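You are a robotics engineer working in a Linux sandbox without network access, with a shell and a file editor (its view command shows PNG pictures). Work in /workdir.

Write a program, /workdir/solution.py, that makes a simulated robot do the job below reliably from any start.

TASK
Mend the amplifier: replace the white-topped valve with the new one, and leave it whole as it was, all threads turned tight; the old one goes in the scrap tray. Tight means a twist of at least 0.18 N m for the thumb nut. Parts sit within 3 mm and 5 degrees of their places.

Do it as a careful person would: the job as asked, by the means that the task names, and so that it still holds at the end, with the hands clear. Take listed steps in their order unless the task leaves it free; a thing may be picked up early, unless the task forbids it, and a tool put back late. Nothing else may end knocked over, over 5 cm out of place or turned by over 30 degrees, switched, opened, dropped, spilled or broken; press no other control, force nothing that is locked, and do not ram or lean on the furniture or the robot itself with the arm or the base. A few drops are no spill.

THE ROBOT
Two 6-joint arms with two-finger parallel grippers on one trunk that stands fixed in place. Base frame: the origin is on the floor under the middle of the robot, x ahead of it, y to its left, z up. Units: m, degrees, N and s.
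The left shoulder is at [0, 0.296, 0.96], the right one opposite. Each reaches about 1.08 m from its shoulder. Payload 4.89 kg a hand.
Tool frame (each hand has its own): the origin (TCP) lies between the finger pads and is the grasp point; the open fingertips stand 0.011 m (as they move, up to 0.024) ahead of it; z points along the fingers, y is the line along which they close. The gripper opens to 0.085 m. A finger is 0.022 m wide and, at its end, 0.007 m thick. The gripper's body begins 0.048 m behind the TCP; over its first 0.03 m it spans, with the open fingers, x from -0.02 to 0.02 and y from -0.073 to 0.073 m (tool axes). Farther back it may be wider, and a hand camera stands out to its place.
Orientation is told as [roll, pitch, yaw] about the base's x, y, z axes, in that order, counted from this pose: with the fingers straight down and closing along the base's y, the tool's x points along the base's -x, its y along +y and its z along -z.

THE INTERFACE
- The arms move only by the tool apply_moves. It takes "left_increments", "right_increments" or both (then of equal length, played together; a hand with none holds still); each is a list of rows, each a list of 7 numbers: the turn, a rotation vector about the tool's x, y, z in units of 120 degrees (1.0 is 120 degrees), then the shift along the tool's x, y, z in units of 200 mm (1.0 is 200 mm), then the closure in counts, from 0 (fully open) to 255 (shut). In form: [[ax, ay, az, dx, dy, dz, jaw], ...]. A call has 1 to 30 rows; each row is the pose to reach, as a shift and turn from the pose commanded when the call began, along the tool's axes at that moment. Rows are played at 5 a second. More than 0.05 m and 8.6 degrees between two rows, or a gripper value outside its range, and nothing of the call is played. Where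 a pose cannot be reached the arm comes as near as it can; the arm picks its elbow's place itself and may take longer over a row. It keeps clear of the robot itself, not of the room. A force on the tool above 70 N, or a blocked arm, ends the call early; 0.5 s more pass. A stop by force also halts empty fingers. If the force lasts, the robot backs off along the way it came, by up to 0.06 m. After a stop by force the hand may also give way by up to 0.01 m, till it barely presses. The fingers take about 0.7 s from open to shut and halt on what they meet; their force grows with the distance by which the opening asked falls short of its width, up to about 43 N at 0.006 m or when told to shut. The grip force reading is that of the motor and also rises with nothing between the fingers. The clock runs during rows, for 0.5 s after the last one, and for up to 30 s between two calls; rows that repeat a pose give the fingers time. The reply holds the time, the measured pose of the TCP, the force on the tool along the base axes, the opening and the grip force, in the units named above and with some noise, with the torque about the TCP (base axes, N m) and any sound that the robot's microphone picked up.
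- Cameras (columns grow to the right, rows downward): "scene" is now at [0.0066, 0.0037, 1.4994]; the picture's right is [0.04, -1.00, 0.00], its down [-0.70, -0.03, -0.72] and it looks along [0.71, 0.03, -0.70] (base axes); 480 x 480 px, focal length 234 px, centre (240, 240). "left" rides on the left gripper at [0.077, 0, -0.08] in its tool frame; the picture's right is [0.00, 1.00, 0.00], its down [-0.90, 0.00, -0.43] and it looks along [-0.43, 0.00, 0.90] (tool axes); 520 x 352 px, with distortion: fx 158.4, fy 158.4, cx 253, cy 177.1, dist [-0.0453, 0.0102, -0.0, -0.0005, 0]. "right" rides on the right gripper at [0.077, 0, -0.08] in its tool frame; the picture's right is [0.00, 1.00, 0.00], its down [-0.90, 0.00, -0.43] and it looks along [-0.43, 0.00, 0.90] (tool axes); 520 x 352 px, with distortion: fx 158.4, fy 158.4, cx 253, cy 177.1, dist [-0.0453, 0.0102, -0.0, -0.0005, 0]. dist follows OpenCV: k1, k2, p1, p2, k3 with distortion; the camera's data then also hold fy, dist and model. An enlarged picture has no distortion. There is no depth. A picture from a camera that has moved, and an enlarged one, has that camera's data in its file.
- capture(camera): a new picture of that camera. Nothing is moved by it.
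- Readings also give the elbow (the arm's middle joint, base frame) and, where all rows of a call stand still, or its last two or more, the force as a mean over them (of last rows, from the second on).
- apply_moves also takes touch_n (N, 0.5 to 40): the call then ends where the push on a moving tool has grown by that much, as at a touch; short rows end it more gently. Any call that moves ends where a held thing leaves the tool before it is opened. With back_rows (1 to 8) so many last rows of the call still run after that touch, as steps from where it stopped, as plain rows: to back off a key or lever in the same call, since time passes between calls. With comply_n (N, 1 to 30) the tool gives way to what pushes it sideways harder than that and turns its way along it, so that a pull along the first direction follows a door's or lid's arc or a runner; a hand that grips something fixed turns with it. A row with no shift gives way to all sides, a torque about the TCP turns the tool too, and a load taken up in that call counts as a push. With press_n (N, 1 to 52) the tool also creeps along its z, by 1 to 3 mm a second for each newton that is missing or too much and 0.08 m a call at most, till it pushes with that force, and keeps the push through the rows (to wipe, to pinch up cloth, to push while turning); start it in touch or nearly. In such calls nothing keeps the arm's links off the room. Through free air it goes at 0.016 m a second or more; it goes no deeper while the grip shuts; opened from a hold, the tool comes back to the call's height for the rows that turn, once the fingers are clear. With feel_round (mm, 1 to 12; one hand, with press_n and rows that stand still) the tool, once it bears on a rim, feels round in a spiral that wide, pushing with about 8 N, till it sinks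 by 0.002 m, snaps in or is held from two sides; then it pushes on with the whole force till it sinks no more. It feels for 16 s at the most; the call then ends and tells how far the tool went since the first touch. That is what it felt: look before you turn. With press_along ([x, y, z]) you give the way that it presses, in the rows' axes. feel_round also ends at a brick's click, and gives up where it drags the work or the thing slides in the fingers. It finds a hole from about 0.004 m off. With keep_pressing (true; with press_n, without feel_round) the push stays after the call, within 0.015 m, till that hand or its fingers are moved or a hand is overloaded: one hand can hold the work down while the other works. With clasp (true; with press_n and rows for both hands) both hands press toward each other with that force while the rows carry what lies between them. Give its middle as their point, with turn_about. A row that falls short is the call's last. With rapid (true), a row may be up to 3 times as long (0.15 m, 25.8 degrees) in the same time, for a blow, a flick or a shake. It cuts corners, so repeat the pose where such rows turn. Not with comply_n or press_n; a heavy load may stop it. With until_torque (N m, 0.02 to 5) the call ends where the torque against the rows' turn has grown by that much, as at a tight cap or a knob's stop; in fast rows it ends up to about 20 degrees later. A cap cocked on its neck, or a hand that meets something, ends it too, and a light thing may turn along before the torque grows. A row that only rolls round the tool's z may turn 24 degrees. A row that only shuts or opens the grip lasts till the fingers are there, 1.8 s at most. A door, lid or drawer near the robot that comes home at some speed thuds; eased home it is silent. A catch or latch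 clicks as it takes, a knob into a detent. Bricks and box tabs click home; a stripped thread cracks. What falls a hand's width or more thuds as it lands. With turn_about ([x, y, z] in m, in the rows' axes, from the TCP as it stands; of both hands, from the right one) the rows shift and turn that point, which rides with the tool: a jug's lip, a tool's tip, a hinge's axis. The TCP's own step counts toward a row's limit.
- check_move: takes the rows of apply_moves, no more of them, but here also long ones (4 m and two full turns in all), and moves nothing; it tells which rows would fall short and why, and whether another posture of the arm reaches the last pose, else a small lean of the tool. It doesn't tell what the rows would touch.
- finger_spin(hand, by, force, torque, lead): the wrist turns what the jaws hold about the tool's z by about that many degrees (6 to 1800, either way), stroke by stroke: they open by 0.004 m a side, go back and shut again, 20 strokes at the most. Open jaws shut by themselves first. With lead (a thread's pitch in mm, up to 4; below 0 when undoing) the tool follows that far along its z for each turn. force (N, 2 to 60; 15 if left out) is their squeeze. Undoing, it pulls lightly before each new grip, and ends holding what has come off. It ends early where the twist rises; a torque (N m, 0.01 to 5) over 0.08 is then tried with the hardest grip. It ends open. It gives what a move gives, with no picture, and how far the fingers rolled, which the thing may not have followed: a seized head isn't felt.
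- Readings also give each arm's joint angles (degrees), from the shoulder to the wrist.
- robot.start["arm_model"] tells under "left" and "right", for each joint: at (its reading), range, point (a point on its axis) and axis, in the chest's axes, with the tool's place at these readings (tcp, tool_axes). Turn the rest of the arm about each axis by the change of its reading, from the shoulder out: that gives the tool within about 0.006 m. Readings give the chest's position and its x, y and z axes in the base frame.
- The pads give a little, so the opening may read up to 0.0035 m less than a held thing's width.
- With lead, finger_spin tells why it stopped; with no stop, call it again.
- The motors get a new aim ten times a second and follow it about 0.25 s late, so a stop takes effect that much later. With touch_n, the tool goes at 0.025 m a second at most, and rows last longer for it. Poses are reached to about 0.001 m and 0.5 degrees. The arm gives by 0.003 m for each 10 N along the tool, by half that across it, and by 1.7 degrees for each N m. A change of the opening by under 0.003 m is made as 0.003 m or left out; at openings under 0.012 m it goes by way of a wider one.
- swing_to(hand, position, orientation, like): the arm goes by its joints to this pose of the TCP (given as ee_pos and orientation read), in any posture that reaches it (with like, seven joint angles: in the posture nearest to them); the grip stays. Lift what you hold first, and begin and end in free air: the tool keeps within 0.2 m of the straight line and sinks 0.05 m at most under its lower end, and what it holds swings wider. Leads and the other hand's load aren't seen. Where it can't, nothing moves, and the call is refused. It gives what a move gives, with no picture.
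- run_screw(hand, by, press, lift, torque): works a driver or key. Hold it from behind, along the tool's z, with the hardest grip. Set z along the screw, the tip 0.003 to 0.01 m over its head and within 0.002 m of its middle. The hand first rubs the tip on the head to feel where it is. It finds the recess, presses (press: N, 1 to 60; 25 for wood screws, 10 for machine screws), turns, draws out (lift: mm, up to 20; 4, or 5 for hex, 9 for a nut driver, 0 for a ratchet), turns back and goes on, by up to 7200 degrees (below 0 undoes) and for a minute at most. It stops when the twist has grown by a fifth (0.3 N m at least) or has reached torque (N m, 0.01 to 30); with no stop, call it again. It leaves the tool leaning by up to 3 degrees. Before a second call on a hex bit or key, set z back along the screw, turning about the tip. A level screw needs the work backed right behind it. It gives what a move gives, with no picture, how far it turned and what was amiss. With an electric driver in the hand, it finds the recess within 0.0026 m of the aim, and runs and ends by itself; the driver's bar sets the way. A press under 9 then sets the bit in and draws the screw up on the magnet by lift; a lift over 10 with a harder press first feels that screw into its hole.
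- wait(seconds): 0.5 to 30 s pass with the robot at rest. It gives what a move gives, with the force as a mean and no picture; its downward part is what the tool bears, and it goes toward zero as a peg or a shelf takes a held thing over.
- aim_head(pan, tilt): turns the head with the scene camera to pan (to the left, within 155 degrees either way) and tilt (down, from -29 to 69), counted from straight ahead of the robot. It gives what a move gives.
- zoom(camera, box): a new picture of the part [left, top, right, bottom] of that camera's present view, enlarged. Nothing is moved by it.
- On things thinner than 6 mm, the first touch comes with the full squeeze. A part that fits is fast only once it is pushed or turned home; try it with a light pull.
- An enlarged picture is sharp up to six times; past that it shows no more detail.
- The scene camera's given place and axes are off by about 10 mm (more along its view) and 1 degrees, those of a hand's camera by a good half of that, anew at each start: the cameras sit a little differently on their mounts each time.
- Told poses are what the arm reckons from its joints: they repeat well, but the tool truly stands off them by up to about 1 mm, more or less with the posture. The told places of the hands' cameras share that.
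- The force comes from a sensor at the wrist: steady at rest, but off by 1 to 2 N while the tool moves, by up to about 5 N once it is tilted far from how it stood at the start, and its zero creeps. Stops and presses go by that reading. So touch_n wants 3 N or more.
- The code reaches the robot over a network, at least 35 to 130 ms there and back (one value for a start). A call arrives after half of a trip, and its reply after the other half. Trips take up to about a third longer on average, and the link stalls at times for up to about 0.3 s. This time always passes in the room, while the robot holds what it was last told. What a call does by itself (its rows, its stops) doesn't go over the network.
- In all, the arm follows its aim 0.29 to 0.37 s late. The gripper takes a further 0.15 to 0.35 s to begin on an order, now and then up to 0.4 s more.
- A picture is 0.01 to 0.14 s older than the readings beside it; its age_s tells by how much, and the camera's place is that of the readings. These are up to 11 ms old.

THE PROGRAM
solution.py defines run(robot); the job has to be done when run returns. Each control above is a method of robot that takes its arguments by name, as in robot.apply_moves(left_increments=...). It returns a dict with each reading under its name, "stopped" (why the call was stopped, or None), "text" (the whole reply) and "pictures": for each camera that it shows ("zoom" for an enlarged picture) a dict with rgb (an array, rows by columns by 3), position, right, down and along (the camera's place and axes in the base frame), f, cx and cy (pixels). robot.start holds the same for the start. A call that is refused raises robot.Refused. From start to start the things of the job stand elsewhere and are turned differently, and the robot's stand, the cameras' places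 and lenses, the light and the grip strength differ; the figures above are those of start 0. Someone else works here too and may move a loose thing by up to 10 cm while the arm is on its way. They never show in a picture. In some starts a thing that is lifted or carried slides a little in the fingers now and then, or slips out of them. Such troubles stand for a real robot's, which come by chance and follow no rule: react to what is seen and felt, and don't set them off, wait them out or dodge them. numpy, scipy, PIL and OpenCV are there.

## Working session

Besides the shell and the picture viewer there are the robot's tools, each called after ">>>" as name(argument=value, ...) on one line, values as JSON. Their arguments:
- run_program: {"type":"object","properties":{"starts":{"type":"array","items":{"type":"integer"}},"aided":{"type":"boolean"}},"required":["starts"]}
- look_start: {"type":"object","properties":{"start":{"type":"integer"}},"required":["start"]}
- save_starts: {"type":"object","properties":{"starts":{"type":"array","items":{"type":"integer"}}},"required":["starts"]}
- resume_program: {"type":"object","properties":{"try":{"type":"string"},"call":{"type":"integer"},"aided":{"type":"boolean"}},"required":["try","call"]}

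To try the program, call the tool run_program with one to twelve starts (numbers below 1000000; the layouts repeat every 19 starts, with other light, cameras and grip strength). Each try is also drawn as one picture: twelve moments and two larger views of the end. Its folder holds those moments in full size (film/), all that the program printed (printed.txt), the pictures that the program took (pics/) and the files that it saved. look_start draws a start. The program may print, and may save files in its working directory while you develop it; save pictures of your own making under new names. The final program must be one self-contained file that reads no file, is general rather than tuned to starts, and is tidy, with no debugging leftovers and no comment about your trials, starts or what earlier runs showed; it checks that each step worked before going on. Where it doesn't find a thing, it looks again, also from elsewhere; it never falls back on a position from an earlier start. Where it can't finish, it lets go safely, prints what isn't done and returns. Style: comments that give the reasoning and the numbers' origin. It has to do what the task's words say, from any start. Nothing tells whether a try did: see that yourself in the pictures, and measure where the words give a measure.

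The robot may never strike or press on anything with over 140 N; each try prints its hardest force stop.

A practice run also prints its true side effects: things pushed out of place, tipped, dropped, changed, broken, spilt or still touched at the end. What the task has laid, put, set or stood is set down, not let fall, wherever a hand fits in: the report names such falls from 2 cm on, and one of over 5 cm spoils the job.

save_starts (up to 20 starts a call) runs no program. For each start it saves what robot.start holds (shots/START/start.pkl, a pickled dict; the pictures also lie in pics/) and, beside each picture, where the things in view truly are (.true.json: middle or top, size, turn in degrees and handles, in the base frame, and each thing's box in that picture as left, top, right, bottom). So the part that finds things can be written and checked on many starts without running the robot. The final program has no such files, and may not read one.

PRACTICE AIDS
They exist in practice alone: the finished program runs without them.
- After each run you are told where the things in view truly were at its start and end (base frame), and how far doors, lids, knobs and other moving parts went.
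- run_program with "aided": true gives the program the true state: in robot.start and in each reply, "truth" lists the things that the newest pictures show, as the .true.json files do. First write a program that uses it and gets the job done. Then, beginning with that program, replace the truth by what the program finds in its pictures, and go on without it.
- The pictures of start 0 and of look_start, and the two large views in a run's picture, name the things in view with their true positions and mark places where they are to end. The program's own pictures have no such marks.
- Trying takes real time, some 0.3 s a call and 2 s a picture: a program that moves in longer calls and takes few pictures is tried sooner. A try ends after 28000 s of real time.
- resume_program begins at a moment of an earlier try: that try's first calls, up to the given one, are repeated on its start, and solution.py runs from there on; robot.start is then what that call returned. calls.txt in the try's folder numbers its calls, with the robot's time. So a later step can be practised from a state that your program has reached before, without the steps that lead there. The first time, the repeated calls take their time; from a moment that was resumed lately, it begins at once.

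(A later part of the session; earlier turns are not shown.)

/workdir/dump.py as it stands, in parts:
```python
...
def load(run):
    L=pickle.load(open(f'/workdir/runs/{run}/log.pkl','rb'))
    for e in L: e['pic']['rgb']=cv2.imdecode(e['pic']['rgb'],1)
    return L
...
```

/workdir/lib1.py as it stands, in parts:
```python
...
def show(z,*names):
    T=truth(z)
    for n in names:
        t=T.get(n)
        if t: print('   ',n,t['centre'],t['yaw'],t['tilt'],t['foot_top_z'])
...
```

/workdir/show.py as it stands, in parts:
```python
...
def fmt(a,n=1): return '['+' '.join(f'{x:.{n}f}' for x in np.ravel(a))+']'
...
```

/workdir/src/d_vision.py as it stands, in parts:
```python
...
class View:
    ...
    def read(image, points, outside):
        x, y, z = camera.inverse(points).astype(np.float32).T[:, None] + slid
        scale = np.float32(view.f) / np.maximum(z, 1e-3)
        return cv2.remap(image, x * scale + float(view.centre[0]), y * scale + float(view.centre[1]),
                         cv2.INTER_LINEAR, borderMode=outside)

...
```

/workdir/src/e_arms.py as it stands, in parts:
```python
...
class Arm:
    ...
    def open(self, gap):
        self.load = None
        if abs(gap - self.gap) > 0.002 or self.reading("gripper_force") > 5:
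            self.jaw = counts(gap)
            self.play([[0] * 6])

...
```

```bash
cd /workdir && cat src/e_arms.py && cat dev.py && cat show.py && cat summ.py && ls runs | tail -30
```

```text
# ---------------------------------------------------------------- the robot

class Trouble(Exception):
    """A step cannot be finished."""


class Slipped(Exception):
    """The thing that was held has left the fingers; the steps catch this and look for it."""


def tool_axes(orientation):
    return Rotation.from_euler("xyz", orientation, degrees=True).as_matrix() @ TOOL_DOWN


def orientation_of(tool):
    return Rotation.from_matrix(tool.R @ TOOL_DOWN).as_euler("xyz", degrees=True)


def hand_at(point, yaw, lean=0, ahead=0):
    """The tool pose that has the point so far ahead of the TCP.  With a lean the
    fingers point down and towards the heading yaw."""
    axes = tool_axes([0, -lean, yaw])
    return Frame(axes, point - ahead * axes[:, 2])


def drawn_back(tool, distance):
    return tool.moved(-distance * tool.R[:, 2])


def at_height(tool, z):
    return tool.moved(UP * (z - tool.p[2]))


def counts(gap):
    """The closure that gives an opening: 85.3 mm at 0, and 0.336 mm less for each count."""
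    return float(np.clip((0.0853 - gap) / 0.000336, 0, 255))


class Rig:
    """The robot's controls with its latest readings, and the head camera."""

    def __init__(self, robot):
        self.robot, self.readings = robot, robot.start
        self.head_picture, self.head_mount = robot.start["pictures"]["scene"], np.zeros(6)
        self.left, self.right = Arm(self, "left"), Arm(self, "right")

    def call(self, name, **arguments):
        try:
            reply = getattr(self.robot, name)(**arguments)
        except self.robot.Refused as refusal:
            raise Trouble(f"{name} was refused: {refusal}") from refusal
        if "left_ee_pos" in reply:
            self.readings = reply
        return reply

    def zoom(self, camera, whole, point, radius):
        """An enlarged picture of a ball round the point; whole tells the camera's present view."""
        local = np.array([whole["right"], whole["down"], whole["along"]]) @ (point - whole["position"])
        size, depth = np.array(whole["rgb"].shape[1::-1]), max(local[2], 0.03)
        centre = np.array([whole["cx"], whole["cy"]]) + whole["f"] * local[:2] / depth
        half = size / 2 * np.clip(2 * whole["f"] * radius / depth / size[1], 1 / 6, 1)    # sharp up to 6 times
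        centre = np.clip(centre, half, size - half)
        box = [int(round(x)) for x in (*(centre - half), *(centre + half))]
        return self.call("zoom", camera=camera, box=box)["pictures"]["zoom"]

    def look(self, point, radius):
        return View(self.zoom("scene", self.head_picture, point, radius), self.head_mount)

    def face(self, point):
        way = point - self.head_picture["position"]
        if way @ self.head_picture["along"] < 0.998 * np.linalg.norm(way):      # more than 4 degrees off
            tilt = np.degrees(np.arctan2(-way[2], np.hypot(*way[:2])))
            self.call("aim_head", pan=float(bearing(way)), tilt=float(np.clip(tilt, 0, 65)))
            self.head_picture = self.call("capture", camera="scene")["pictures"]["scene"]


class Arm:
    """One arm with its gripper and camera.  Moves are checked on the arm's own model
    first, because a pose out of reach is not refused but silently missed."""

    MOVING = [0, 1, 3, 4, 5, 6]             # the third of the seven joint readings is a dummy

    def __init__(self, rig, side):
        self.rig, self.side = rig, side
        start, model = rig.readings, rig.readings["arm_model"][side]
        chest = Frame(np.array(start["chest axes"]).T, start["chest position"])
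        self.first_joints, self.first_tool = np.radians(model["at"])[self.MOVING], self.tool
        self.limits = np.radians(np.array(model["range"])[self.MOVING] + [3, -3])
        self.limits[2, 0] = np.radians(22)  # a straighter elbow hardly moves the tool any more
        self.pivots = chest(np.array(model["point"])[self.MOVING])
        self.axes = np.array(model["axis"])[self.MOVING] @ chest.R.T
        self.axes /= np.linalg.norm(self.axes, axis=1, keepdims=True)
        self.picture, self.mount, self.calibrated = start["pictures"][side], np.zeros(6), False
        self.jaw, self.opening = 0.0, self.gap
        self.load = None                    # the width of what is held

    def reading(self, name):
        return np.array(self.rig.readings[f"{self.side}_{name}"], float)

    @property
    def tool(self):
        return Frame(tool_axes(self.reading("orientation")), self.reading("ee_pos"))

    @property
    def joints(self):
        return np.radians(self.reading("joint angles"))[self.MOVING]

    @property
    def gap(self):
        return float(self.reading("finger_gap"))

    def look(self, point, radius, screens=()):
        moved = self.tool @ self.first_tool.inverse
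        whole = dict(self.picture, position=moved(self.picture["position"]),
                     **{axis: moved.R @ self.picture[axis] for axis in ("right", "down", "along")})
        screens = [(gripper_shape(self.gap), self.tool), *screens]
        return View(self.rig.zoom(self.side, whole, point, radius), self.mount, screens)

    def solve(self, tool, joints, spare=0):
        """Joint angles for a tool pose, near the given ones and so many degrees off the limits; or None."""
        low, high = (self.limits + np.radians([spare, -spare])).T
        for _ in range(25):
            R, t, pivots, axes = np.eye(3), np.zeros(3), [], []
            for pivot, axis, angle in zip(self.pivots, self.axes, joints - self.first_joints):
                pivots.append(R @ pivot + t)
                axes.append(R @ axis)
                step = turn(axis * angle)
                R, t = R @ step, t + R @ (pivot - step @ pivot)
            p = R @ self.first_tool.p + t
            error = np.r_[tool.p - p, 0.3 * turn_of(tool.R @ (R @ self.first_tool.R).T)]
            if np.abs(error).max() < 5e-4:
                return joints
            jacobian = np.c_[np.cross(axes, p - np.array(pivots)), 0.3 * np.array(axes)].T
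            change = np.linalg.solve(jacobian.T @ jacobian + 1e-4 * np.eye(6), jacobian.T @ error)
            joints = np.clip(joints + change / max(1, np.abs(change).max() / 0.4), low, high)
        return None

    def plan(self, targets, step=0.04, angle=8, spare=0):
        """Tool poses, a row apart, in straight lines through the targets; None if out of reach.
        The yaw goes the long way round where the short one would overwind the wrist."""
        poses, joints = [self.tool], self.joints
        for target in targets:
            a = np.r_[poses[-1].p, orientation_of(poses[-1])]
            way = np.r_[target.p, orientation_of(target)] - a
            for way[5] in sorted(wrap(way[5]) + np.array([0, 360, -360]), key=abs):
                n = int(max(1, np.ceil(np.linalg.norm(way[:3]) / step), np.ceil(np.abs(way[3:]).sum() / angle)))
                leg = [Frame(tool_axes(c[3:]), c[:3]) for c in a + way * np.arange(1, n + 1)[:, None] / n]
                reached = joints
                for pose in leg:
                    reached = None if reached is None else self.solve(pose, reached, spare)
                if reached is not None:
                    break
            else:
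                return None
            poses, joints = poses + leg, reached
        return poses[1:]

    def reaches(self, *targets):
        """A quick check in long steps; 2 degrees are spared for the poses between them."""
        return self.plan(targets, 0.15, 25, spare=2) is not None

    def play(self, rows, **options):
        """Rows of (turn in degrees, shift in m) in tool axes.  True if the call was stopped."""
        rows = [[*(np.array(row[:3]) / 120).tolist(), *(np.array(row[3:]) / 0.2).tolist(), self.jaw] for row in rows]
        reply = self.rig.call("apply_moves", **{self.side + "_increments": rows}, **options)
        if self.load and (not self.holds(self.load) or "left the tool" in str(reply["stopped"])):
            self.load = None
            raise Slipped(f"the {self.side} hand lost what it held")
        return bool(reply["stopped"])

    def go(self, *targets, step=0.04, **options):
        """Move through the targets.  True if a touch (touch_n) ended the move.  Rows count from the
        commanded pose, which a load may have parted from the true one: a miss is made up once."""
        for targets in (targets, targets[-1:]):
            poses = self.plan(targets, step)
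            if poses is None:
                raise Trouble(f"the {self.side} arm does not reach {np.round(targets[-1].p, 2)}")
            while poses:
                back, rows = self.tool.inverse, []
                while poses and len(rows) < 30 and (not rows or np.linalg.norm(rows[-1][:3]) < 168):
                    pose = back @ poses.pop(0)
                    rows.append([*np.degrees(turn_of(pose.R)), *pose.p])
                if self.play(rows, **options):
                    if "touch_n" in options:
                        return True
                    raise Trouble(f"the {self.side} arm was stopped: {self.rig.readings['stopped']}")
            miss = np.linalg.norm(self.tool.p - targets[-1].p)
            if miss < 0.004:
                return False
            if abs(self.reading("ft_force")).max() > 10:
                break
        raise Trouble(f"the {self.side} arm fell short of {np.round(targets[-1].p, 2)}")

    def settle(self, target):
        """Poses are met to about 1 mm.  A small move takes out most of that; it asks
        for only 60 % of the miss, because the joints' play adds the rest."""
        miss = target.p - self.tool.p
        if np.linalg.norm(miss) > 0.0006:
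            self.go(Frame(target.R, self.tool.p + 0.6 * miss), step=0.01)

    def lift(self, height, step=0.01, **options):
        return self.go(self.tool.moved(UP * height), step=step, **options)

    def feel_down(self, depth):
        """Lower until something bears the hand or its load.  False if nothing did."""
        return self.lift(-depth, step=0.002, touch_n=3.5)

    def press_down(self, force, rows=10, **options):
        """Push for so many rows, then take the push off again: the arm gives 0.3 mm for each newton."""
        down = self.tool.R.T @ -UP
        self.play([[0] * 6] * rows, press_n=force, press_along=down.tolist(), **options)
        self.play([[0, 0, 0, *(-0.0003 * force * down)]])

    def open(self, gap):
        self.load = None
        if abs(gap - self.gap) > 0.002 or self.reading("gripper_force") > 5:
            self.jaw = counts(gap)
            self.play([[0] * 6])

    def close_on(self, width):
        """Ask for 9 mm less than the width, which gives the full grip force.  True if it is held."""
        self.opening = self.gap
        self.open(width - 0.009)
        self.load = width if self.holds(width) else None
        return bool(self.load)

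    def release(self):
        """Open as far as the fingers were when they closed: that much room is known to be there."""
        self.open(self.opening)

    def holds(self, width):
        return -0.0045 < self.gap - width < 0.003    # the pads give by up to 3.5 mm

    def roll(self, angle, advance=0, step=23.5, **options):
        """Turn about the tool's z (positive does a thread up) while advancing along it."""
        n = int(np.ceil(abs(angle) / step + 1e-6))
        return self.play([[0, 0, angle * k / n, 0, 0, advance * k / n] for k in range(1, n + 1)], **options)

    def tighten(self, torque, pitch):
        """Let the wrist turn what is between the open fingers.  True if it met the torque."""
        reply = self.rig.call("finger_spin", hand=self.side, by=240, torque=torque, lead=pitch / MM)
        self.jaw = counts(self.gap)
        return "torque asked" in str(reply["stopped"])

    def wind(self, wrist):
        """Roll until the last joint stands at this angle, counted like roll."""
        sense = np.sign(self.axes[5] @ self.first_tool.R[:, 2])
        self.roll(wrist - sense * np.degrees(self.joints[5]))
# ======== development wrapper
import pickle as _pk, traceback as _tb, time as _time
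_LOG=[]; _T={}; _last={}
def _fmt(a,n=1): return '['+' '.join(f'{x:.{n}f}' for x in np.ravel(a))+']'
def _stack(): return '/'.join(f.name for f in _tb.extract_stack()[:-2] if f.name in vars(Job) and f.name not in('steps',))
def _note(*a):
    _LOG.append(dict(kind='note',text=' '.join(map(str,a)),t=_last.get('time_s')))
class _Proxy:
    def __init__(s,robot): s._r=robot; s.start=dict(robot.start); s.Refused=robot.Refused; s._take(robot.start)
    def _inject(s,k):
        # test aid: open the fingers once on the way, to practise the recoveries
        h='left' if 'left_increments' in k else 'right'; rows=k[h+'_increments']
        if '_plan' not in vars(s):
            rng=np.random.default_rng(int(1e4*abs(sum(s.start['left_ee_pos'])+sum(s.start['right_ee_pos'])))+SEED); s._plan=[[w,rng.uniform(a,b)] for w,a,b in INJECT]
        for p in s._plan:
            if all(w in _stack() for w in p[0].split()) and len(rows)>=8 and _last[h+'_gripper_force']>10 and 'touch_n' not in k and 'press_n' not in k:
                s._plan.remove(p); n=int(p[1]*len(rows)); rows=[list(x) for x in rows[:n+4]]; j=rows[0][6]
                rows+=[list(rows[-1]) for _ in range(n+9-len(rows))]
                for x in rows[n:n+4]: x[6]=max(j-55,0)
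                print('INJ',p[0][:8],n,'/',len(k[h+'_increments'])); return dict(k,**{h+'_increments':rows[:30]})
        return k
    def _take(s,r):
        for t in r.get('truth',[]): _T[t['name']]=t
        if 'left_ee_pos' in r: _last.update({k:v for k,v in r.items() if k not in('pictures','truth','text','arm_model')})
    def __getattr__(s,name):
        def f(**k):
            if name=='apply_moves': k=s._inject(k)
            r=getattr(s._r,name)(**k); s._take(r); _N[0]+=1
            if name in('zoom','capture'):
                pic=dict(list(r['pictures'].values())[0]); pic['rgb']=cv2.imencode('.jpg',pic['rgb'],[cv2.IMWRITE_JPEG_QUALITY,97,cv2.IMWRITE_JPEG_SAMPLING_FACTOR,cv2.IMWRITE_JPEG_SAMPLING_FACTOR_444])[1]
                _LOG.append(dict(kind='pic',tag=_stack(),cam=k['camera'],pic=pic,read=dict(_last),truth={a:b for a,b in _T.items() if isinstance(a,str)},t=_last.get('time_s')))
            else:
                h='left' if ('left_increments' in k or k.get('hand')=='left') else 'right'
                extra=[l[:160] for l in r['text'].split('\n') if not l.startswith(('time_s','left','right','chest','head'))]
                rows=k.get(h+'_increments')
                _LOG.append(dict(kind='move',name=name,tag=_stack(),hand=h,opts={a:b for a,b in k.items() if 'incr' not in a},rows=rows and (len(rows),rows[-1]),read=dict(_last),extra=extra,stopped=r['stopped'],t=_last.get('time_s')))
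                if any(('heard' in l and l not in('heard: pop','heard: snap')) or 'left the tool' in l or 'blocked' in l or '70 N' in l for l in extra): print(_last['time_s'],_stack()[-50:],[l[:75] for l in extra])
            return r
        return f
def _wrapfit():
    global locate, fit, resolve
    _res=resolve
    def res(views,shape,guesses,radius,*a,**k):
        m=_res(views,shape,guesses,radius,*a,**k)
        if views: rec('locate',views[-1],shape,m.pose,m.quality,guess=(guesses[0].R,guesses[0].p),radius='res',swing=0)
        return m
    resolve=res
    _loc,_fit,_inh=locate,fit,Job.in_hand
    def rec(kind,view,shape,pose,score,**k):
        _LOG.append(dict(kind=kind,tag=_stack(),f=view.f,c=view.centre,mount=view.mount.copy(),R=pose.R,p=pose.p,score=score,shape=dict(vars(shape)),screens=[(dict(vars(a)),b.R,b.p) for a,b in view.screens[1:]],t=_last.get('time_s'),**k))
    def loc(view,shape,guess,radius,swing,*a,**k):
        m=_loc(view,shape,guess,radius,swing,*a,**k); rec('locate',view,shape,m.pose,m.score,guess=(guess.R,guess.p),radius=radius,swing=swing); return m
    def inh(self,arm,shape,expected,view,*a,**k):
        r=_inh(self,arm,shape,expected,view,*a,**k); pose=arm.tool@(r or expected)
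        rec('inhand',view,shape,pose,judge(view,shape,pose),ok=r is not None,guess=((arm.tool@expected).R,(arm.tool@expected).p)); return r
    locate=loc; Job.in_hand=inh
_N=[0]; _STATES={}; _JOB=[]
import io as _io
def _save(why):
    class P(_pk.Pickler):
        def persistent_id(s,o):
            if isinstance(o,_Proxy): return 'robot'
            if isinstance(o,type) and globals().get(o.__name__) is o: return o.__name__
    if _JOB:
        b=_io.BytesIO(); job=_JOB[0]; r=job.rig.readings; job.rig.readings={k:v for k,v in r.items() if k!='pictures'}
        P(b).dump(job); job.rig.readings=r; _STATES[_N[0]]=b.getvalue(); _note('STATE',_N[0],why)
def _load(robot,path,n):
    class U(_pk.Unpickler):
        def persistent_load(s,k): return robot if k=='robot' else globals()[k]
    job=U(_io.BytesIO(_pk.load(open(path+'/state.pkl','rb'))[n])).load(); _N[0]=n; _JOB[:]=[job]
    _last.update({k:v for k,v in job.rig.readings.items() if k not in('pictures','truth','text','arm_model')}); return job
def _hook():
    init=Job.__init__
    def new(self,robot): init(self,robot); _JOB[:]=[self]
    Job.__init__=new
    lg=Job.let_go
    def letgo(self,arm):
        import sys
        e=sys.exc_info()[1]
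        if arm.side=='left': print('GAVE UP',repr(e),[f'{f.name}:{f.lineno}' for f in _tb.extract_tb(e.__traceback__)][-5:]); _save('giveup')
        return lg(self,arm)
    Job.let_go=letgo
    def saving(name):
        f=getattr(Job,name)
        def g(self,*a,**k):
            for step,thing in globals().get('SHIFT',[]):
                if step==name and (step,thing) not in _T:
                    _T[step,thing]=dict(); rng=np.random.default_rng(int(1e4*abs(self.on_amplifier().p.sum()))+len(thing)); sh,po=self.places[thing]
                    d=heading(rng.uniform(0,360))*rng.uniform(.05,.09); self.places[thing]=Place(sh,po.moved(d,UP*rng.uniform(-.2,.2))); print('SHIFT',thing,_fmt(d*1000,0)); _T[step,thing]=dict(name='x')
            _save(name); return f(self,*a,**k)
        setattr(Job,name,g)
    for name in('take_off_cage','scrap_old_valve','fit_new_valve','put_cage_back','put_nut_back','find_nut','find_cage','find_valve'):
        if hasattr(Job,name): saving(name)
_run=run
def run(robot):
    _wrapfit(); _hook()
    try: _run(_Proxy(robot))
    except Exception as e: print('CRASH',repr(e),[f'{f.name}:{f.lineno}' for f in _tb.extract_tb(e.__traceback__)][-5:])
    finally: _pk.dump(_LOG,open('log.pkl','wb')); _pk.dump(_STATES,open('state.pkl','wb'))
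    print('time',_last.get('time_s'))
exec(open('/workdir/off.py').read())
import glob
def rundir(r):
    return sorted(glob.glob(f'/workdir/runs/*{r}'))[-1] if not r.startswith('/') else r
def loadlog(r):
    L=pickle.load(open(rundir(r)+'/log.pkl','rb')); pic=None
    for i,e in enumerate(L):
        e['i']=i
        if e['kind']=='pic': e['pic']['rgb']=cv2.imdecode(e['pic']['rgb'],1); pic=e
        if e['kind'] in('locate','inhand'): e['src']=pic
    return L
def shp(d):
    s=Shape(1); s.__dict__.update(d); return s
def viewfor(e):
    v=view_of(e['src'],e['mount']); v.screens+=[(shp(a),Frame(R,p)) for a,R,p in e['screens']]; return v
def fmt(a,n=1): return '['+' '.join(f'{x:.{n}f}' for x in np.ravel(a))+']'
def nearest(e):
    pose=Frame(e['R'],e['p']); best=None
    for n,t in e['src']['truth'].items():
        if not any(w in n for w in('amplifier','valve','nut','scrap')) or n in('valve holder','scrap tray'): continue
        t.setdefault('tilt',0)
        if n=='guitar amplifier': c=np.array(t['centre'])-0.021*heading(t['yaw']+90); c[2]=.85
        elif 'centre' in t: c=np.array(t['centre']); c[2]=t['foot_top_z'][0] if t['tilt']<10 else c[2]
        else: c=np.array([*t['top'][:2],.85])
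        d=np.linalg.norm(c-pose.p)
        if best is None or d<best[0]: best=(d,n,(pose.p-c)*1000,wrap(pose.yaw-t['yaw']-90),t.get('tilt'))
    return f'{best[1][:8]} err{fmt(best[2])} {best[3]:.1f} tt{best[4]}' if best else ''
def line(e):
    if e['kind']=='move':
        r=e['read'];h=e['hand']; o={k:v for k,v in e['opts'].items() if k not in('press_along','turn_about')}
        return f"{e['i']} {e['t']} {e['tag'].split('/',1)[-1][-38:]} {h[0]} n{e['rows'][0] if e['rows'] else e['name']} {fmt(np.array(r[h+'_ee_pos'])*1000)} {fmt(r[h+'_orientation'])} F{fmt(r[h+'_ft_force'])} Tz{r[h+'_ft_torque'][2]} g{r[h+'_finger_gap']*1000:.1f}/{r[h+'_gripper_force']:.0f} {o or ''} {'STOP' if e['stopped'] else ''} {[x for x in e['extra'] if 'heard' in x or 'left the' in x] or ''}"
    if e['kind'] in('locate','inhand'):
        pose=Frame(e['R'],e['p']); g=Frame(*e['guess'])
        return f"{e['i']} {e['t']} {e['tag'][-48:]} {e['kind'][:3].upper()} {e['src']['cam'][0]} r{e.get('radius','')} s={e['score']:.2f} d{fmt((pose.p-g.p)*1000)} {wrap(pose.yaw-g.yaw):.1f} tilt{pose.tilt:.1f} {nearest(e)}"
    if e['kind']=='note': return f"{e['i']} {e['t']} NOTE {e['text']}"
def draw(E,out='v/a.png',cols=4,spots=False):
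    ims=[overlay(viewfor(e),shp(e['shape']),Frame(e['R'],e['p']),spots=spots) if e['kind']!='pic' else e['pic']['rgb'] for e in E]
    ims=[cv2.resize(i,(352,352),interpolation=cv2.INTER_AREA) if i.shape[0]==480 else i for i in ims]
    sheet(ims,'/workdir/'+out,cols,[f"{e['i']} {e['tag'][-30:]} {e.get('score',0):.2f}" for e in E],0.9 if cols>3 else 1)
if __name__=='__main__':
    L=loadlog(sys.argv[1]); mode=sys.argv[2]
    if mode=='pics': draw([L[int(i)] for i in sys.argv[3:]],cols=4 if len(sys.argv)>12 else 3)
    else:
        a,b=(int(sys.argv[3]),int(sys.argv[4])) if len(sys.argv)>3 else (0,10**6)
        for e in L[a:b]:
            if e['kind']!='pic' and (mode=='all' or (mode=='see')==(e['kind']!='move')): print(line(e))
exec(open('/workdir/show.py').read().split("if __name__")[0])
for d in sorted(glob.glob(f'/workdir/runs/{sys.argv[1]}*')):
    try: L=pickle.load(open(d+'/log.pkl','rb'))
    except Exception as e: print(d,'no log'); continue
    sl=[(e['t'],e['tag'].split('/')[0],e['tag'].split('/')[-1]) for e in L if e['kind']=='move' and 'left the tool' in str(e['stopped'])]
    ih=[(e['tag'].split('/')[0][:9],round(1000*np.linalg.norm(e['p']-e['guess'][1]))) for e in L if e['kind']=='inhand' and (not e['ok'] or np.linalg.norm(e['p']-e['guess'][1])>0.004)]
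    fd=[e['text'].split()[-1] for e in L if e['kind']=='note' and 'find' in e['text']]
    F=max(np.abs(e['read'][e['hand']+'_ft_force']).max() for e in L if e['kind']=='move')
    print(d.split('/')[-1],L[-1]['t'],'slips',sl,'slid',ih,'finds',fd,'Fmax',F)
047_start69
047_start78
047_start79
047_start80
047_start81
047_start83
048_start107
048_start108
048_start109
048_start110
048_start111
048_start112
048_start113
048_start114
048_start115
048_start116
048_start117
048_start118
049_start119
049_start120
049_start121
049_start122
049_start123
049_start124
049_start125
049_start126
049_start127
049_start128
049_start137
049_start156
```

```bash
cd /workdir && cat > t19.py <<'E'
exec(open('/workdir/show.py').read().split("if __name__")[0])
for d in sorted(glob.glob('/workdir/runs/04[789]*')):
    try: L=pickle.load(open(d+'/log.pkl','rb'))
    except Exception: continue
    out=[]
    for i,e in enumerate(L):
        if e['kind']=='move' and 'fit_new_valve' in e['tag'] and 'press_n' in e['opts']:
            h=e['hand']; prev=[x for x in L[:i] if x['kind']=='move'][-1]
            nx=[x for x in L[i:] if x['kind']=='inhand'][0]
            am=[x for x in L[:i] if x['kind']=='locate' and 'fit_new' in x['tag']][-1]
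            z0=prev['read'][h+'_ee_pos'][2]; z1=e['read'][h+'_ee_pos'][2]
            out.append(f"[{z0*1000:.1f}>{z1*1000:.1f} F{fmt(e['read'][h+'_ft_force'],0)} vz{nx['p'][2]*1000:.1f} az{am['p'][2]*1000:.1f} {'' if nx['ok'] else 'NOK'}{[x[7:] for x in e['extra'] if 'heard' in x]}]")
    print(d.split('/')[-1][-8:],*out)
E
python3 t19.py; python3 show.py 049_start122 all 170 230 | cut -c1-230
```

```text
_start53 [975.2>963.5 F[-2 0 25] vz891.0 az850.2 ['snap']]
_start69 [974.9>964.0 F[-1 -0 23] vz891.2 az849.3 ['snap']]
_start78 [973.5>961.4 F[-2 3 24] vz890.2 az848.5 ['snap']]
_start79 [975.6>962.8 F[-3 -1 24] vz891.0 az850.2 ['snap']]
_start80
_start81 [979.0>968.2 F[0 5 24] vz890.7 az850.0 ['snap']]
_start83 [975.5>963.3 F[-2 1 23] vz890.6 az850.0 ['snap']]
start107 [975.3>963.3 F[-1 3 25] vz890.4 az849.3 ['snap']]
start108 [974.6>962.5 F[-0 3 24] vz891.1 az849.2 ['snap']]
start109 [980.1>968.1 F[-1 1 24] vz891.8 az850.1 ['snap']]
start110 [974.4>962.3 F[-0 3 23] vz890.2 az849.9 ['snap']]
start111 [974.9>963.5 F[-0 4 22] vz891.6 az850.2 ['snap']]
start112 [974.7>962.9 F[-1 3 23] vz890.9 az849.7 ['snap']]
start113 [984.1>970.0 F[-1 4 23] vz890.7 az849.0 ['snap']]
start114 [974.5>962.3 F[-1 -1 24] vz890.3 az849.5 ['snap']]
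start115 [976.3>964.4 F[1 -0 23] vz891.4 az850.6 ['snap']]
start116 [975.2>963.0 F[-0 4 22] vz890.3 az849.6 ['snap']]
start117 [977.3>965.3 F[0 1 23] vz890.1 az849.6 ['snap']]
start118 [976.7>964.5 F[2 0 23] vz893.2 az851.3 ['snap']]
start119 [975.0>963.1 F[-3 1 23] vz891.0 az849.1 ['snap']]
start120 [973.9>966.9 F[-3 2 23] vz894.7 az849.3 []] [974.8>962.6 F[-2 4 23] vz890.3 az849.5 ['snap']]
start121 [974.7>962.8 F[-2 -1 22] vz891.3 az850.4 ['snap']]
start122 [977.3>976.5 F[-6 2 24] vz901.7 az849.4 []] [977.0>970.0 F[-2 2 24] vz895.2 az849.3 []] [977.0>970.3 F[-3 2 24] vz895.3 az849.4 []] [976.9>969.8 F[-4 2 23] vz895.2 az849.2 []]
start123 [975.9>963.4 F[-4 4 23] vz891.0 az849.6 ['snap']]
start124 [975.1>962.8 F[0 -0 23] vz889.9 az847.9 ['snap']]
start125 [974.6>962.1 F[-2 4 23] vz890.3 az849.4 ['snap']]
start126 [974.6>962.6 F[-4 5 24] vz890.4 az849.5 ['snap']]
start127 [973.2>961.1 F[-0 4 24] vz890.0 az848.0 ['snap']]
start128 [974.5>962.8 F[3 1 23] vz891.4 az849.8 ['snap']]
start137 [984.5>972.3 F[-1 4 23] vz892.0 az850.5 ['snap']]
start156 [976.3>964.3 F[-0 -0 24] vz893.1 az850.9 ['snap']]
171 252.2 fit_new_valve INH l r s=0.77 d[-0.9 0.2 0.4] -0.3 tilt0.1 
173 252.2 fit_new_valve/see LOC l r0.008 s=0.66 d[0.1 -0.4 -0.3] -0.0 tilt0.0 
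174 253.8 fit_new_valve l n2 [674.4 14.2 980.2] [-0.1 -36.3 -27.4] F[-0.7 0.6 1.7] Tz-0.02 g29.3/43   
175 255.3 fit_new_valve l n11 [674.2 14.2 977.3] [-0.2 -36.1 -27.3] F[-3.6 1.5 2.3] Tz-0.01 g29.3/43 {'touch_n': 3.5} STOP 
176 258.8 fit_new_valve l n14 [673.5 14.6 976.5] [0.0 -37.1 -27.2] F[-5.8 2.2 23.6] Tz0.09 g29.3/42 {'press_n': 24}  
177 259.7 fit_new_valve l n1 [674.0 14.5 976.6] [-0.1 -36.8 -27.1] F[-4.1 1.4 11.2] Tz0.12 g29.3/43   
179 259.7 fit_new_valve INH l r s=0.77 d[-0.1 -0.1 -2.2] -2.0 tilt0.9 
180 261.6 fit_new_valve l n5 [675.6 14.4 985.7] [0.1 -35.9 -25.7] F[-1.1 0.4 0.0] Tz0.01 g29.3/42   
181 262.7 fit_new_valve l n2 [674.7 13.4 991.3] [0.2 -35.9 -25.7] F[-0.9 0.6 -0.5] Tz-0.03 g29.3/43   
183 262.7 fit_new_valve INH l r s=0.78 d[0.2 0.2 -0.8] 0.3 tilt1.4 
185 262.7 fit_new_valve/see LOC l r0.008 s=0.66 d[-0.0 0.3 -0.1] 0.0 tilt0.0 
186 264.0 fit_new_valve l n1 [672.7 15.4 987.6] [-0.6 -37.3 -25.3] F[-0.6 0.0 0.1] Tz0.02 g29.3/43   
187 264.9 fit_new_valve l n1 [672.6 14.7 987.5] [-0.1 -37.0 -25.6] F[-0.4 0.9 0.5] Tz-0.06 g29.3/43   
189 264.9 fit_new_valve INH l r s=0.78 d[-0.1 -0.3 -0.1] -0.1 tilt0.4 
191 264.9 fit_new_valve/see LOC l r0.008 s=0.66 d[0.0 -0.3 -0.0] 0.0 tilt0.0 
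192 266.4 fit_new_valve l n1 [673.8 15.4 983.4] [0.2 -37.5 -25.8] F[-2.0 0.6 1.0] Tz0.04 g29.3/43   
193 267.3 fit_new_valve l n1 [673.1 14.4 983.4] [-0.5 -37.3 -25.3] F[-0.8 0.8 0.8] Tz-0.04 g29.3/43   
194 269.0 fit_new_valve l n11 [673.3 15.0 977.0] [-0.3 -37.4 -25.4] F[-0.2 1.3 1.9] Tz-0.03 g29.3/43 {'touch_n': 3.5} STOP 
195 272.5 fit_new_valve l n14 [672.3 15.4 970.0] [-0.3 -38.2 -25.2] F[-1.9 1.5 23.6] Tz0.14 g29.3/43 {'press_n': 24}  
196 273.4 fit_new_valve l n1 [672.7 15.3 970.0] [-0.3 -37.9 -25.2] F[-0.3 0.3 9.9] Tz0.14 g29.3/43   
198 273.4 fit_new_valve INH l r s=0.70 d[-0.6 0.5 0.8] -0.6 tilt1.0 
199 276.0 fit_new_valve l n8 [674.6 13.9 986.2] [-0.6 -36.5 -25.0] F[-1.4 2.0 0.3] Tz-0.1 g29.3/43   
200 277.1 fit_new_valve l n2 [674.6 14.6 991.2] [-0.5 -36.8 -24.5] F[-0.5 0.7 0.7] Tz-0.06 g29.3/42   
202 277.1 fit_new_valve INH l r s=0.77 d[0.4 -0.2 -0.2] 0.7 tilt0.5 
204 277.1 fit_new_valve/see LOC l r0.008 s=0.66 d[-0.1 0.1 0.1] -0.0 tilt0.0 
205 278.4 fit_new_valve l n1 [673.4 14.7 987.4] [-0.2 -37.4 -25.7] F[-0.6 1.4 0.9] Tz-0.1 g29.3/42   
207 278.4 fit_new_valve INH l r s=0.78 d[0.1 0.1 -0.6] -0.0 tilt0.2 
209 278.4 fit_new_valve/see LOC l r0.008 s=0.66 d[0.1 0.1 -0.0] 0.1 tilt0.0 
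210 279.8 fit_new_valve l n1 [672.3 14.7 983.1] [-0.2 -37.4 -25.7] F[-1.7 1.0 1.4] Tz-0.03 g29.3/43   
211 281.6 fit_new_valve l n11 [672.7 14.6 977.0] [-0.1 -37.7 -25.8] F[-0.5 0.9 1.5] Tz-0.04 g29.3/43 {'touch_n': 3.5} STOP 
212 285.1 fit_new_valve l n14 [672.3 15.0 970.3] [0.2 -38.2 -25.5] F[-2.7 1.8 24.3] Tz0.09 g29.3/42 {'press_n': 24}  
213 286.0 fit_new_valve l n1 [672.6 14.8 970.3] [0.2 -37.9 -25.5] F[-1.1 0.8 12.6] Tz0.07 g29.3/42   
215 286.0 fit_new_valve INH l r s=0.70 d[-0.8 0.0 0.6] -0.7 tilt1.0 
216 288.6 fit_new_valve l n8 [673.6 14.4 985.9] [-0.5 -36.3 -25.0] F[-1.1 0.4 -0.7] Tz0.0 g29.3/42   
217 289.6 fit_new_valve l n2 [674.8 15.2 991.4] [-0.5 -37.2 -24.5] F[-0.7 1.3 0.0] Tz-0.09 g29.3/43   
219 289.6 fit_new_valve INH l r s=0.77 d[0.9 -0.3 -0.5] 0.9 tilt0.4 
221 289.6 fit_new_valve/see LOC l r0.008 s=0.66 d[0.2 -0.1 0.1] -0.0 tilt0.0 
222 291.0 fit_new_valve l n1 [672.8 15.2 988.3] [-0.3 -37.7 -25.6] F[-1.0 1.3 0.7] Tz-0.06 g29.3/43   
224 291.0 fit_new_valve INH l r s=0.78 d[-0.5 0.5 -0.2] -0.1 tilt0.1 
226 291.0 fit_new_valve/see LOC l r0.008 s=0.66 d[-0.1 0.1 -0.3] -0.0 tilt0.0 
227 292.6 fit_new_valve l n2 [673.2 14.3 982.7] [-0.3 -37.7 -25.6] F[-0.8 1.0 1.3] Tz-0.04 g29.3/42   
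228 294.3 fit_new_valve l n11 [672.9 15.0 976.9] [-0.2 -37.6 -25.6] F[-2.0 1.5 2.0] Tz0.03 g29.3/43 {'touch_n': 3.5} STOP 
229 297.8 fit_new_valve l n14 [672.7 15.2 969.8] [-0.2 -38.2 -25.4] F[-4.1 2.0 23.0] Tz0.11 g29.3/43 {'press_n': 24}  
```

```bash
cd /workdir && sed -n 1,330p src/f_job.py
```

```text
# ---------------------------------------------------------------- the job

Place = namedtuple("Place", "shape pose")
Grip = namedtuple("Grip", "tools width gap")    # tool poses, best first; the width held; the opening before
Mark = namedtuple("Mark", "pose amplifier")     # a pose on the amplifier, and where that stood then

BENCH_GUESS = 0.85          # a workbench's usual height; the true one is felt on the cage's top
TRAVEL = 0.21               # TCP over the bench: the fingertips pass 30 mm over the nut
SLIM = 0.042                # an opening at which the fingers hide little from their camera
REST = {"left": (0.40, 0.38, 1.22), "right": (0.40, -0.50, 1.22)}    # out of each other's way

NUT_GRIP = fingertip(NUT_WIDTH) + 0.002     # TCP over the nut's foot: 2 mm under the fingertips
NUT_OPEN = 0.038            # 6 mm of play on either side
CAGE_GRIP = CAGE_HEIGHT - 0.008             # the pads then cover the whole band under the cage's top
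CAGE_OPEN, BARS_OPEN = 0.08, 0.0205         # openings round the whole cage, and round two of its bars
CAGE_BODY = np.mgrid[-24:25:12, -72:73:12, 7:80:18].reshape(3, -1).T * MM     # points that fill it
CAGE_FITS = 0.7             # over FITS, because its bars repeat: a pose some bars off still fits by two thirds
CAGE_CARRY = POST_TOP + 0.015 + CAGE_GRIP   # its rim passes 15 mm over the post
VALVE_GRIP = 0.064          # the pinch over the pins' tips: on the straight part of the glass
VALVE_LEAN = 35             # the camera then sees the valve's pins and key dot
PINCH = 0.010               # the pads' middle lies this far ahead of the TCP

ALL_ROUND = np.array(sorted(range(-165, 181, 15), key=abs))
SIDEWAYS = np.array([90, -90, 70, -70, 110, -110, 45, -45, 135, -135, 20, -20, 160, -160])    # along the bench first

STROKE, PITCH = 310, 0.001  # the wrist rolls 175 degrees each way; the post is threaded M6 x 1
TIGHT = 0.30                # N m: well over the 0.18 asked, given 0.03 of noise in the reading


def hull(gap):
    """Points on the outside of the fingers, links, body and camera, in the tool frame."""
    tip, half = fingertip(gap), gap / 2
    levels = np.array([(0.011, half, tip), (0.011, half + 0.008, tip), (0.011, half + 0.014, tip - 0.02),
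                       (0.014, half + 0.02, tip - 0.036), (0.02, half + 0.032, tip - 0.048),
                       (0.02, 0.07, -0.07), (0.038, 0.04, -0.09), (0.045, 0.045, -0.16)])
    levels = np.vstack([np.linspace(a, b, 3, endpoint=False) for a, b in zip(levels, levels[1:])])
    points = [(i * x, j * y, z) for x, y, z in levels for i in (-1, 0, 1) for j in (-1, 1)]
    points += [(i * x, j * y, z) for x, y, z in levels if z < tip - 0.04 for i in (-1, 1) for j in (-0.5, 0, 0.5)]
    return np.array(points + [(x, y, z) for x in (0.06, 0.10) for y in (-0.025, 0, 0.025) for z in (-0.065, -0.11)])


def wrist(tool):
    """The middles of the wrist's housings: behind the hand, and from there 0.1 m towards the robot."""
    along = tool.R[:, 2]
    inward = np.cross(along, np.cross(along, tool.p * (1, 1, 0)))
    return tool.p - np.outer((0.19, 0.25, 0.24), along) + np.outer((0, 0, 0.1), inward / np.linalg.norm(inward))


def knurl_rise(tilt):
    """How high the middle of the nut's knurl lies over a table, at a tilt in degrees."""
    sine, cosine = np.sin(np.radians(tilt)), np.cos(np.radians(tilt))
    return max((NUT_WIDTH * sine + KNURL_HEIGHT * abs(cosine)) / 2, KNURL_MIDDLE[2] * cosine + 0.007 * sine)


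class Job:
    def __init__(self, robot):
        self.rig, self.bench = Rig(robot), BENCH_GUESS
        self.places = {}                    # everything that stands about, by name
        self.valves, self.caged = [-1, 1], True
        self.top_hand, self.valve_hand = self.rig.right, self.rig.left

    def steps(self):
        return [("find the amplifier, the new valve and the tray", self.survey),
                ("take off the thumb nut", self.take_off_nut),
                ("take off the cage", self.take_off_cage),
                ("put the white-topped valve in the tray", self.scrap_old_valve),
                ("fit the new valve", self.fit_new_valve),
                ("put the cage back", self.put_cage_back),
                ("put the nut back and tighten it", self.put_nut_back)]

    # ---- where things are

    def on_amplifier(self, x=0.0, y=0.0, z=0.0):
        return self.places["amplifier"].pose @ Frame(np.eye(3), (x, y, z))

    def update_amplifier(self):
        self.places["amplifier"] = Place(amplifier_shape(self.valves, self.caged), self.on_amplifier())

    def mark(self, pose):
        return Mark(pose, self.on_amplifier())

    def recall(self, mark):
        """Where a part was taken from.  Going back to the very pose that the same hand measured
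        cancels the arm's and the camera's errors, so it is kept unless the amplifier has moved."""
        now = self.on_amplifier()
        if span(now.p, mark.amplifier.p) < 0.005 and abs(wrap(now.yaw - mark.amplifier.yaw)) < 2:
            return mark.pose
        return now @ mark.amplifier.inverse @ mark.pose

    def others(self, name):
        return [place for other, place in self.places.items() if other != name]

    def see(self, arm, name, radius=0.008, swing=3, screens=()):
        """Look for a thing where it was last seen, and note where it is.  False if it is not there."""
        shape, pose = self.places[name]
        view = arm.look(pose(shape.middle), 0.85 * shape.radius + radius + 0.015, [*self.others(name), *screens])
        match = locate(view, shape, pose, radius, swing)
        if match.score > shape.sure:
            self.places[name] = Place(shape, match.pose)
        return match.score > shape.sure

    def overlook(self, arm, point, yaw):
        """Hold the camera 0.3 m over a point, by the first of several ways that the arm can."""
        for back, lean in ((0.03, 0), (0.10, 15), (0.17, 30)):
            for way in (yaw, bearing(point - arm.pivots[0])):
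                tool = hand_at(np.r_[point[:2], self.bench + 0.25] - back * heading(way), way, lean)
                if arm.reaches(tool):
                    return self.travel(arm, tool)
        raise Trouble(f"the {arm.side} camera cannot be brought over {np.round(point, 2)}")

    def look_round(self, arm, point, radius, name, heights=(TRAVEL,)):
        """Up to two near views of a point, from sides as far apart as the arm allows.  A far point takes a lean."""
        views = []
        for yaw in bearing(point - arm.pivots[0]) + np.array([40, -40, 0, 80, -80]):
            tools = [hand_at(np.r_[point[:2], self.bench + z] - back * heading(yaw), yaw, lean)
                     for back, lean in ((0, 0), (0.08, 25)) for z in heights]
            tool = len(views) < 2 and next(filter(arm.reaches, tools), None)
            if tool:
                self.travel(arm, tool)
                view = arm.look(point, radius, self.others(name))
                views += [view] if view.shows(point[None])[0] else []
        return views

    def look_over_bench(self):
        self.rig.face(self.on_amplifier().p)
        return self.rig.look(self.on_amplifier().p, 0.55)

    def changes(self, arm, name, size):
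        """Where something of about this size now lies that was not there in the head's first look."""
        self.rest(arm)
        views, ticks = (self.first_look, self.look_over_bench()), np.arange(-0.6, 0.6, 0.004)
        views[1].screens = self.others(name)
        points = self.on_amplifier()(np.stack(np.meshgrid(ticks, ticks, [size / 2]), -1)[:, :, 0])
        before, now = (tones(sample(view.smooth, view.project(points))) for view in views)
        changed = np.linalg.norm(now - before - np.median(now - before, (0, 1)), axis=-1) > 0.4    # grain gives 0.1
        for view in views:
            changed &= view.shows(points.reshape(-1, 3)).reshape(changed.shape)
        return peaks(points, cv2.GaussianBlur(changed.astype(float), (0, 0), size / 0.008) - 0.15, 1.5 * size, 4)

    def find_again(self, arm, name):
        """For a thing that is not where it was: the head looks for it, with the arm out of the way."""
        shape, pose = self.places[name]
        self.rest(arm)
        self.places[name] = self.spot(name, shape, pose.yaw)
        if name == "amplifier":             # all else is measured from it, so it takes a near look as well
            self.overlook(arm, self.on_amplifier().p, self.on_amplifier().yaw)
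            self.see(arm, name, 0.03, 8)

    def watch(self, arm, name, **options):
        """True if the thing still is where it was; otherwise it is found again."""
        if self.see(arm, name, **options):
            return True
        if name == "nut":
            self.find_nut(arm)
        elif name == "cage":
            self.find_cage(arm)
        else:
            self.find_again(arm, name)
        return False

    def in_hand(self, arm, shape, expected, view):
        """Where the held thing sits in the fingers, as a pose in the tool frame.
        It may have slid down by up to 15 mm or swung about the pads."""
        tool = arm.tool
        pivot = tool @ Frame(np.eye(3), (0, 0, PINCH))
        guesses = [(pivot @ Frame(turn((0, np.radians(swing), 0)), (0, 0, -PINCH)) @ expected).moved(-UP * slide)
                   for swing in (0, -6, 6) for slide in np.arange(-0.002, 0.016, 0.002)]
        matches = search(view, shape, guesses, 0.003, 0.001)
        if not matches:
            return None
        # One view tells little about distance, so of two like matches the nearer to the expected wins.
        best = max(matches, key=lambda match: match.score - 15 * np.linalg.norm(match.pose.p - tool(expected.p)))
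        pose = fit([view], shape, best.pose, (0.003, 2)).pose
        return tool.inverse @ pose if judge(view, shape, pose) > SURE else None

    # ---- moving about

    def travel(self, arm, *targets):
        """Straight up, across, and down to the first target."""
        over = self.bench + TRAVEL
        way = [at_height(tool, over) for tool in (arm.tool, targets[0]) if tool.p[2] < over - 0.005]
        arm.go(*way, *targets)

    def rest(self, arm):
        self.travel(arm, hand_at(np.array(REST[arm.side]), 0))

    def room_for(self, tool, gap, name=None):
        """How far the hand would stay from everything but the named thing."""
        parts = (tool(hull(gap)), 0), (wrist(tool), 0.07)       # the housings' radius, with 2 cm to spare
        return min(shape.distance(pose.inverse(points)) - radius
                   for shape, pose in self.others(name) for points, radius in parts)

    def can_grasp(self, arm, name, grasp, gap, hover=0.06, room=0.008):
        above = drawn_back(grasp, hover)
        way = at_height(above, self.bench + TRAVEL), above, grasp
        return self.room_for(grasp, gap, name) >= room and arm.reaches(*way)

    def best_grasp(self, arm, name, grasps, gap, hover):
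        """The first grasp that is in reach and leaves 8 mm of room, or else the roomiest."""
        for grasp in sorted(grasps, key=lambda grasp: -min(self.room_for(grasp, gap, name), 0.008)):
            if self.can_grasp(arm, name, grasp, gap, hover, room=0):
                return grasp
        raise Trouble(f"the {arm.side} hand does not reach the {name}")

    def pick(self, arm, name, grip_of, hover=0.06):
        """Take hold of a thing.  It is looked at from above and again from between the open
        fingers, since it may have been moved meanwhile.  Returns its pose in the tool frame."""
        doubted = None                      # where it was when the second look failed
        for _ in range(7):
            tools, width, gap = grip_of(self.places[name].pose)
            aim = self.best_grasp(arm, name, tools, gap, hover)
            planned = aim.inverse @ self.places[name].pose

            def grasp():
                return self.places[name].pose @ planned.inverse

            arm.open(gap)
            self.approach(arm, drawn_back(aim, hover))
            if not self.watch(arm, name, radius=0.015, swing=6) or span(aim.p, grasp().p) > 0.008:
                continue
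            aim = grasp()
            arm.go(drawn_back(aim, hover - 0.01))
            if not arm.go(aim, step=0.005, touch_n=5):
                seen = self.see(arm, name) and span(aim.p, grasp().p) < 0.004
                if seen or doubted and span(doubted.p, aim.p) < 0.003:      # it had not moved: the view is poor
                    arm.settle(grasp() if seen else aim)
                    if arm.close_on(width):                                 # the fingers centre it between them
                        return planned.moved((arm.tool.inverse @ (grasp() if seen else aim)).p * (1, 0, 1))
                    arm.release()
                doubted = aim
            arm.go(drawn_back(arm.tool, hover), step=0.015)
        raise Trouble(f"the {name} could not be gripped")

    def approach(self, arm, tool):
        if span(arm.tool.p, tool.p) < 0.03 and np.linalg.norm(turn_of(arm.tool.R.T @ tool.R)) < 0.3:
            arm.go(tool, step=0.02)
        else:
            self.travel(arm, tool)

    def carry(self, arm, tool, height, via=()):
        """In one steady move and no higher than needed, so that what slips out does not fall far.
        Corners are given twice, so that the arm, which lags, does not cut them."""
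        first, last = (at_height(end, max(self.bench + height, arm.tool.p[2])) for end in (arm.tool, tool))
        between = [Frame(min(first, last, key=lambda end: span(point, end.p)).R, np.r_[point[:2], first.p[2]])
                   for point in via]
        arm.go(first, first, *between, last, last, tool, step=0.025)

    def set_down(self, arm, held):
        """Lower the held thing until the bench bears it, let go, and draw back.  Returns its pose."""
        if not arm.feel_down(0.025):
            raise Trouble("nothing bears what is being set down")
        pose = arm.tool @ held
        arm.release()
        arm.go(drawn_back(arm.tool, 0.06), step=0.015)
        return pose

    # ---- looking the job over

    def survey(self):
        """The head camera gives rough places; a hand camera then measures the amplifier."""
        amplifier = amplifier_shape(cage=True, nut=True)
        for way in (self.rig.readings["head pan, tilt"][0], 0, 50, -50):
            guess = Frame.standing(0.65 * heading(way) + self.bench * UP, way)
            if self.places:
                self.rig.face(guess.p)
            rough = locate(self.rig.look(guess.p, 0.7), amplifier, guess, 0.5, 90).pose
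            match = locate(self.rig.look(rough(amplifier.middle), 0.2), amplifier, rough, 0.03, 10)
            self.places["amplifier"] = Place(amplifier, match.pose)
            for arm in (self.rig.left, self.rig.right):
                self.rest(arm)
            if match.score > SURE:
                break
        else:
            raise Trouble("the amplifier is not to be seen")

        self.first_look = self.look_over_bench()
        post = self.on_amplifier(z=CAGE_CARRY + 0.01)
        if not self.top_hand.reaches(hand_at(post.p, post.yaw)):
            self.top_hand = self.rig.left
        stations = [(0, 0, 0.27, 0), (-70, 0, 0.25, 0), (90, 0, 0.24, 0), (0, 0.12, 0.22, 35)]
        self.ensure_calibrated(self.top_hand, stations)
        fit([self.rig.look(post.p, 0.25)], amplifier, self.on_amplifier(), (0, 0), [match.pose], calibrate=True)
        for name, shape in (("tray", tray_shape()), ("new valve", spare_shape())):
            self.places[name] = self.spot(name, shape, post.yaw)
        self.first_look.screens = list(self.places.values())
        self.choose_spots()

    def spot(self, name, shape, yaw):
        """Find a thing with the head camera: in one wide picture round the amplifier, then with the
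        head turned to either side.  The holder is square: its front is the side that faces like yaw."""
        swing = 90 if name == "tray" else 44
        for side, radius in ((0, 0.55), (0.3, 0.3), (-0.3, 0.3)):
            guess = Frame.standing(self.on_amplifier(y=side).p, yaw)
            self.rig.face(guess.p)
            rough = locate(self.rig.look(guess.p, radius), shape, guess, radius, swing).pose
            view = self.rig.look(rough(shape.middle), shape.radius + 0.05)
            match = locate(view, shape, Frame.standing(rough.p, yaw), 0.015, swing)
            middle = match.pose(shape.middle[None])
            if match.score > SURE and all(other.distance(pose.inverse(middle)) for other, pose in self.others(name)):
                return Place(shape, match.pose)
        raise Trouble(f"the {name} is not to be seen")

    def calibrate(self, arm, stations):
        """Find how the camera really sits on the hand, from several views of the amplifier.
        A station is: yaw from the amplifier's, distance back from the post, height, lean."""
        shape, views, starts = self.places["amplifier"].shape, [], []

        def at_depth(view, depth):          # the camera is off most along its view, which shows as a wrong scale
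            arm.mount[2] = depth
            return locate(view, shape, self.on_amplifier(), 0.05, 12), depth

        for yaw, back, height, lean in stations:
            pose = self.on_amplifier()
            tool = hand_at(pose.p + height * UP - back * heading(pose.yaw + yaw), pose.yaw + yaw, lean)
            if not arm.reaches(tool):
                continue
            self.travel(arm, tool)
            view = arm.look(pose((0.015, 0, 0.08)), 0.12)
            if views:
                match = locate(view, shape, pose, 0.018, 4)
            else:
                tries = [at_depth(view, depth) for depth in np.linspace(-0.024, 0.024, 7)]
                match, arm.mount[2] = max(tries, key=lambda entry: entry[0].score - 2 * abs(entry[1]))
            if match.score > SURE:
                views, starts = views + [view], starts + [match.pose]
                self.places["amplifier"] = Place(shape, match.pose)
        if len(views) >= 2:
            pose = Frame.standing(np.r_[starts[0].p[:2], self.bench], starts[0].yaw)
```

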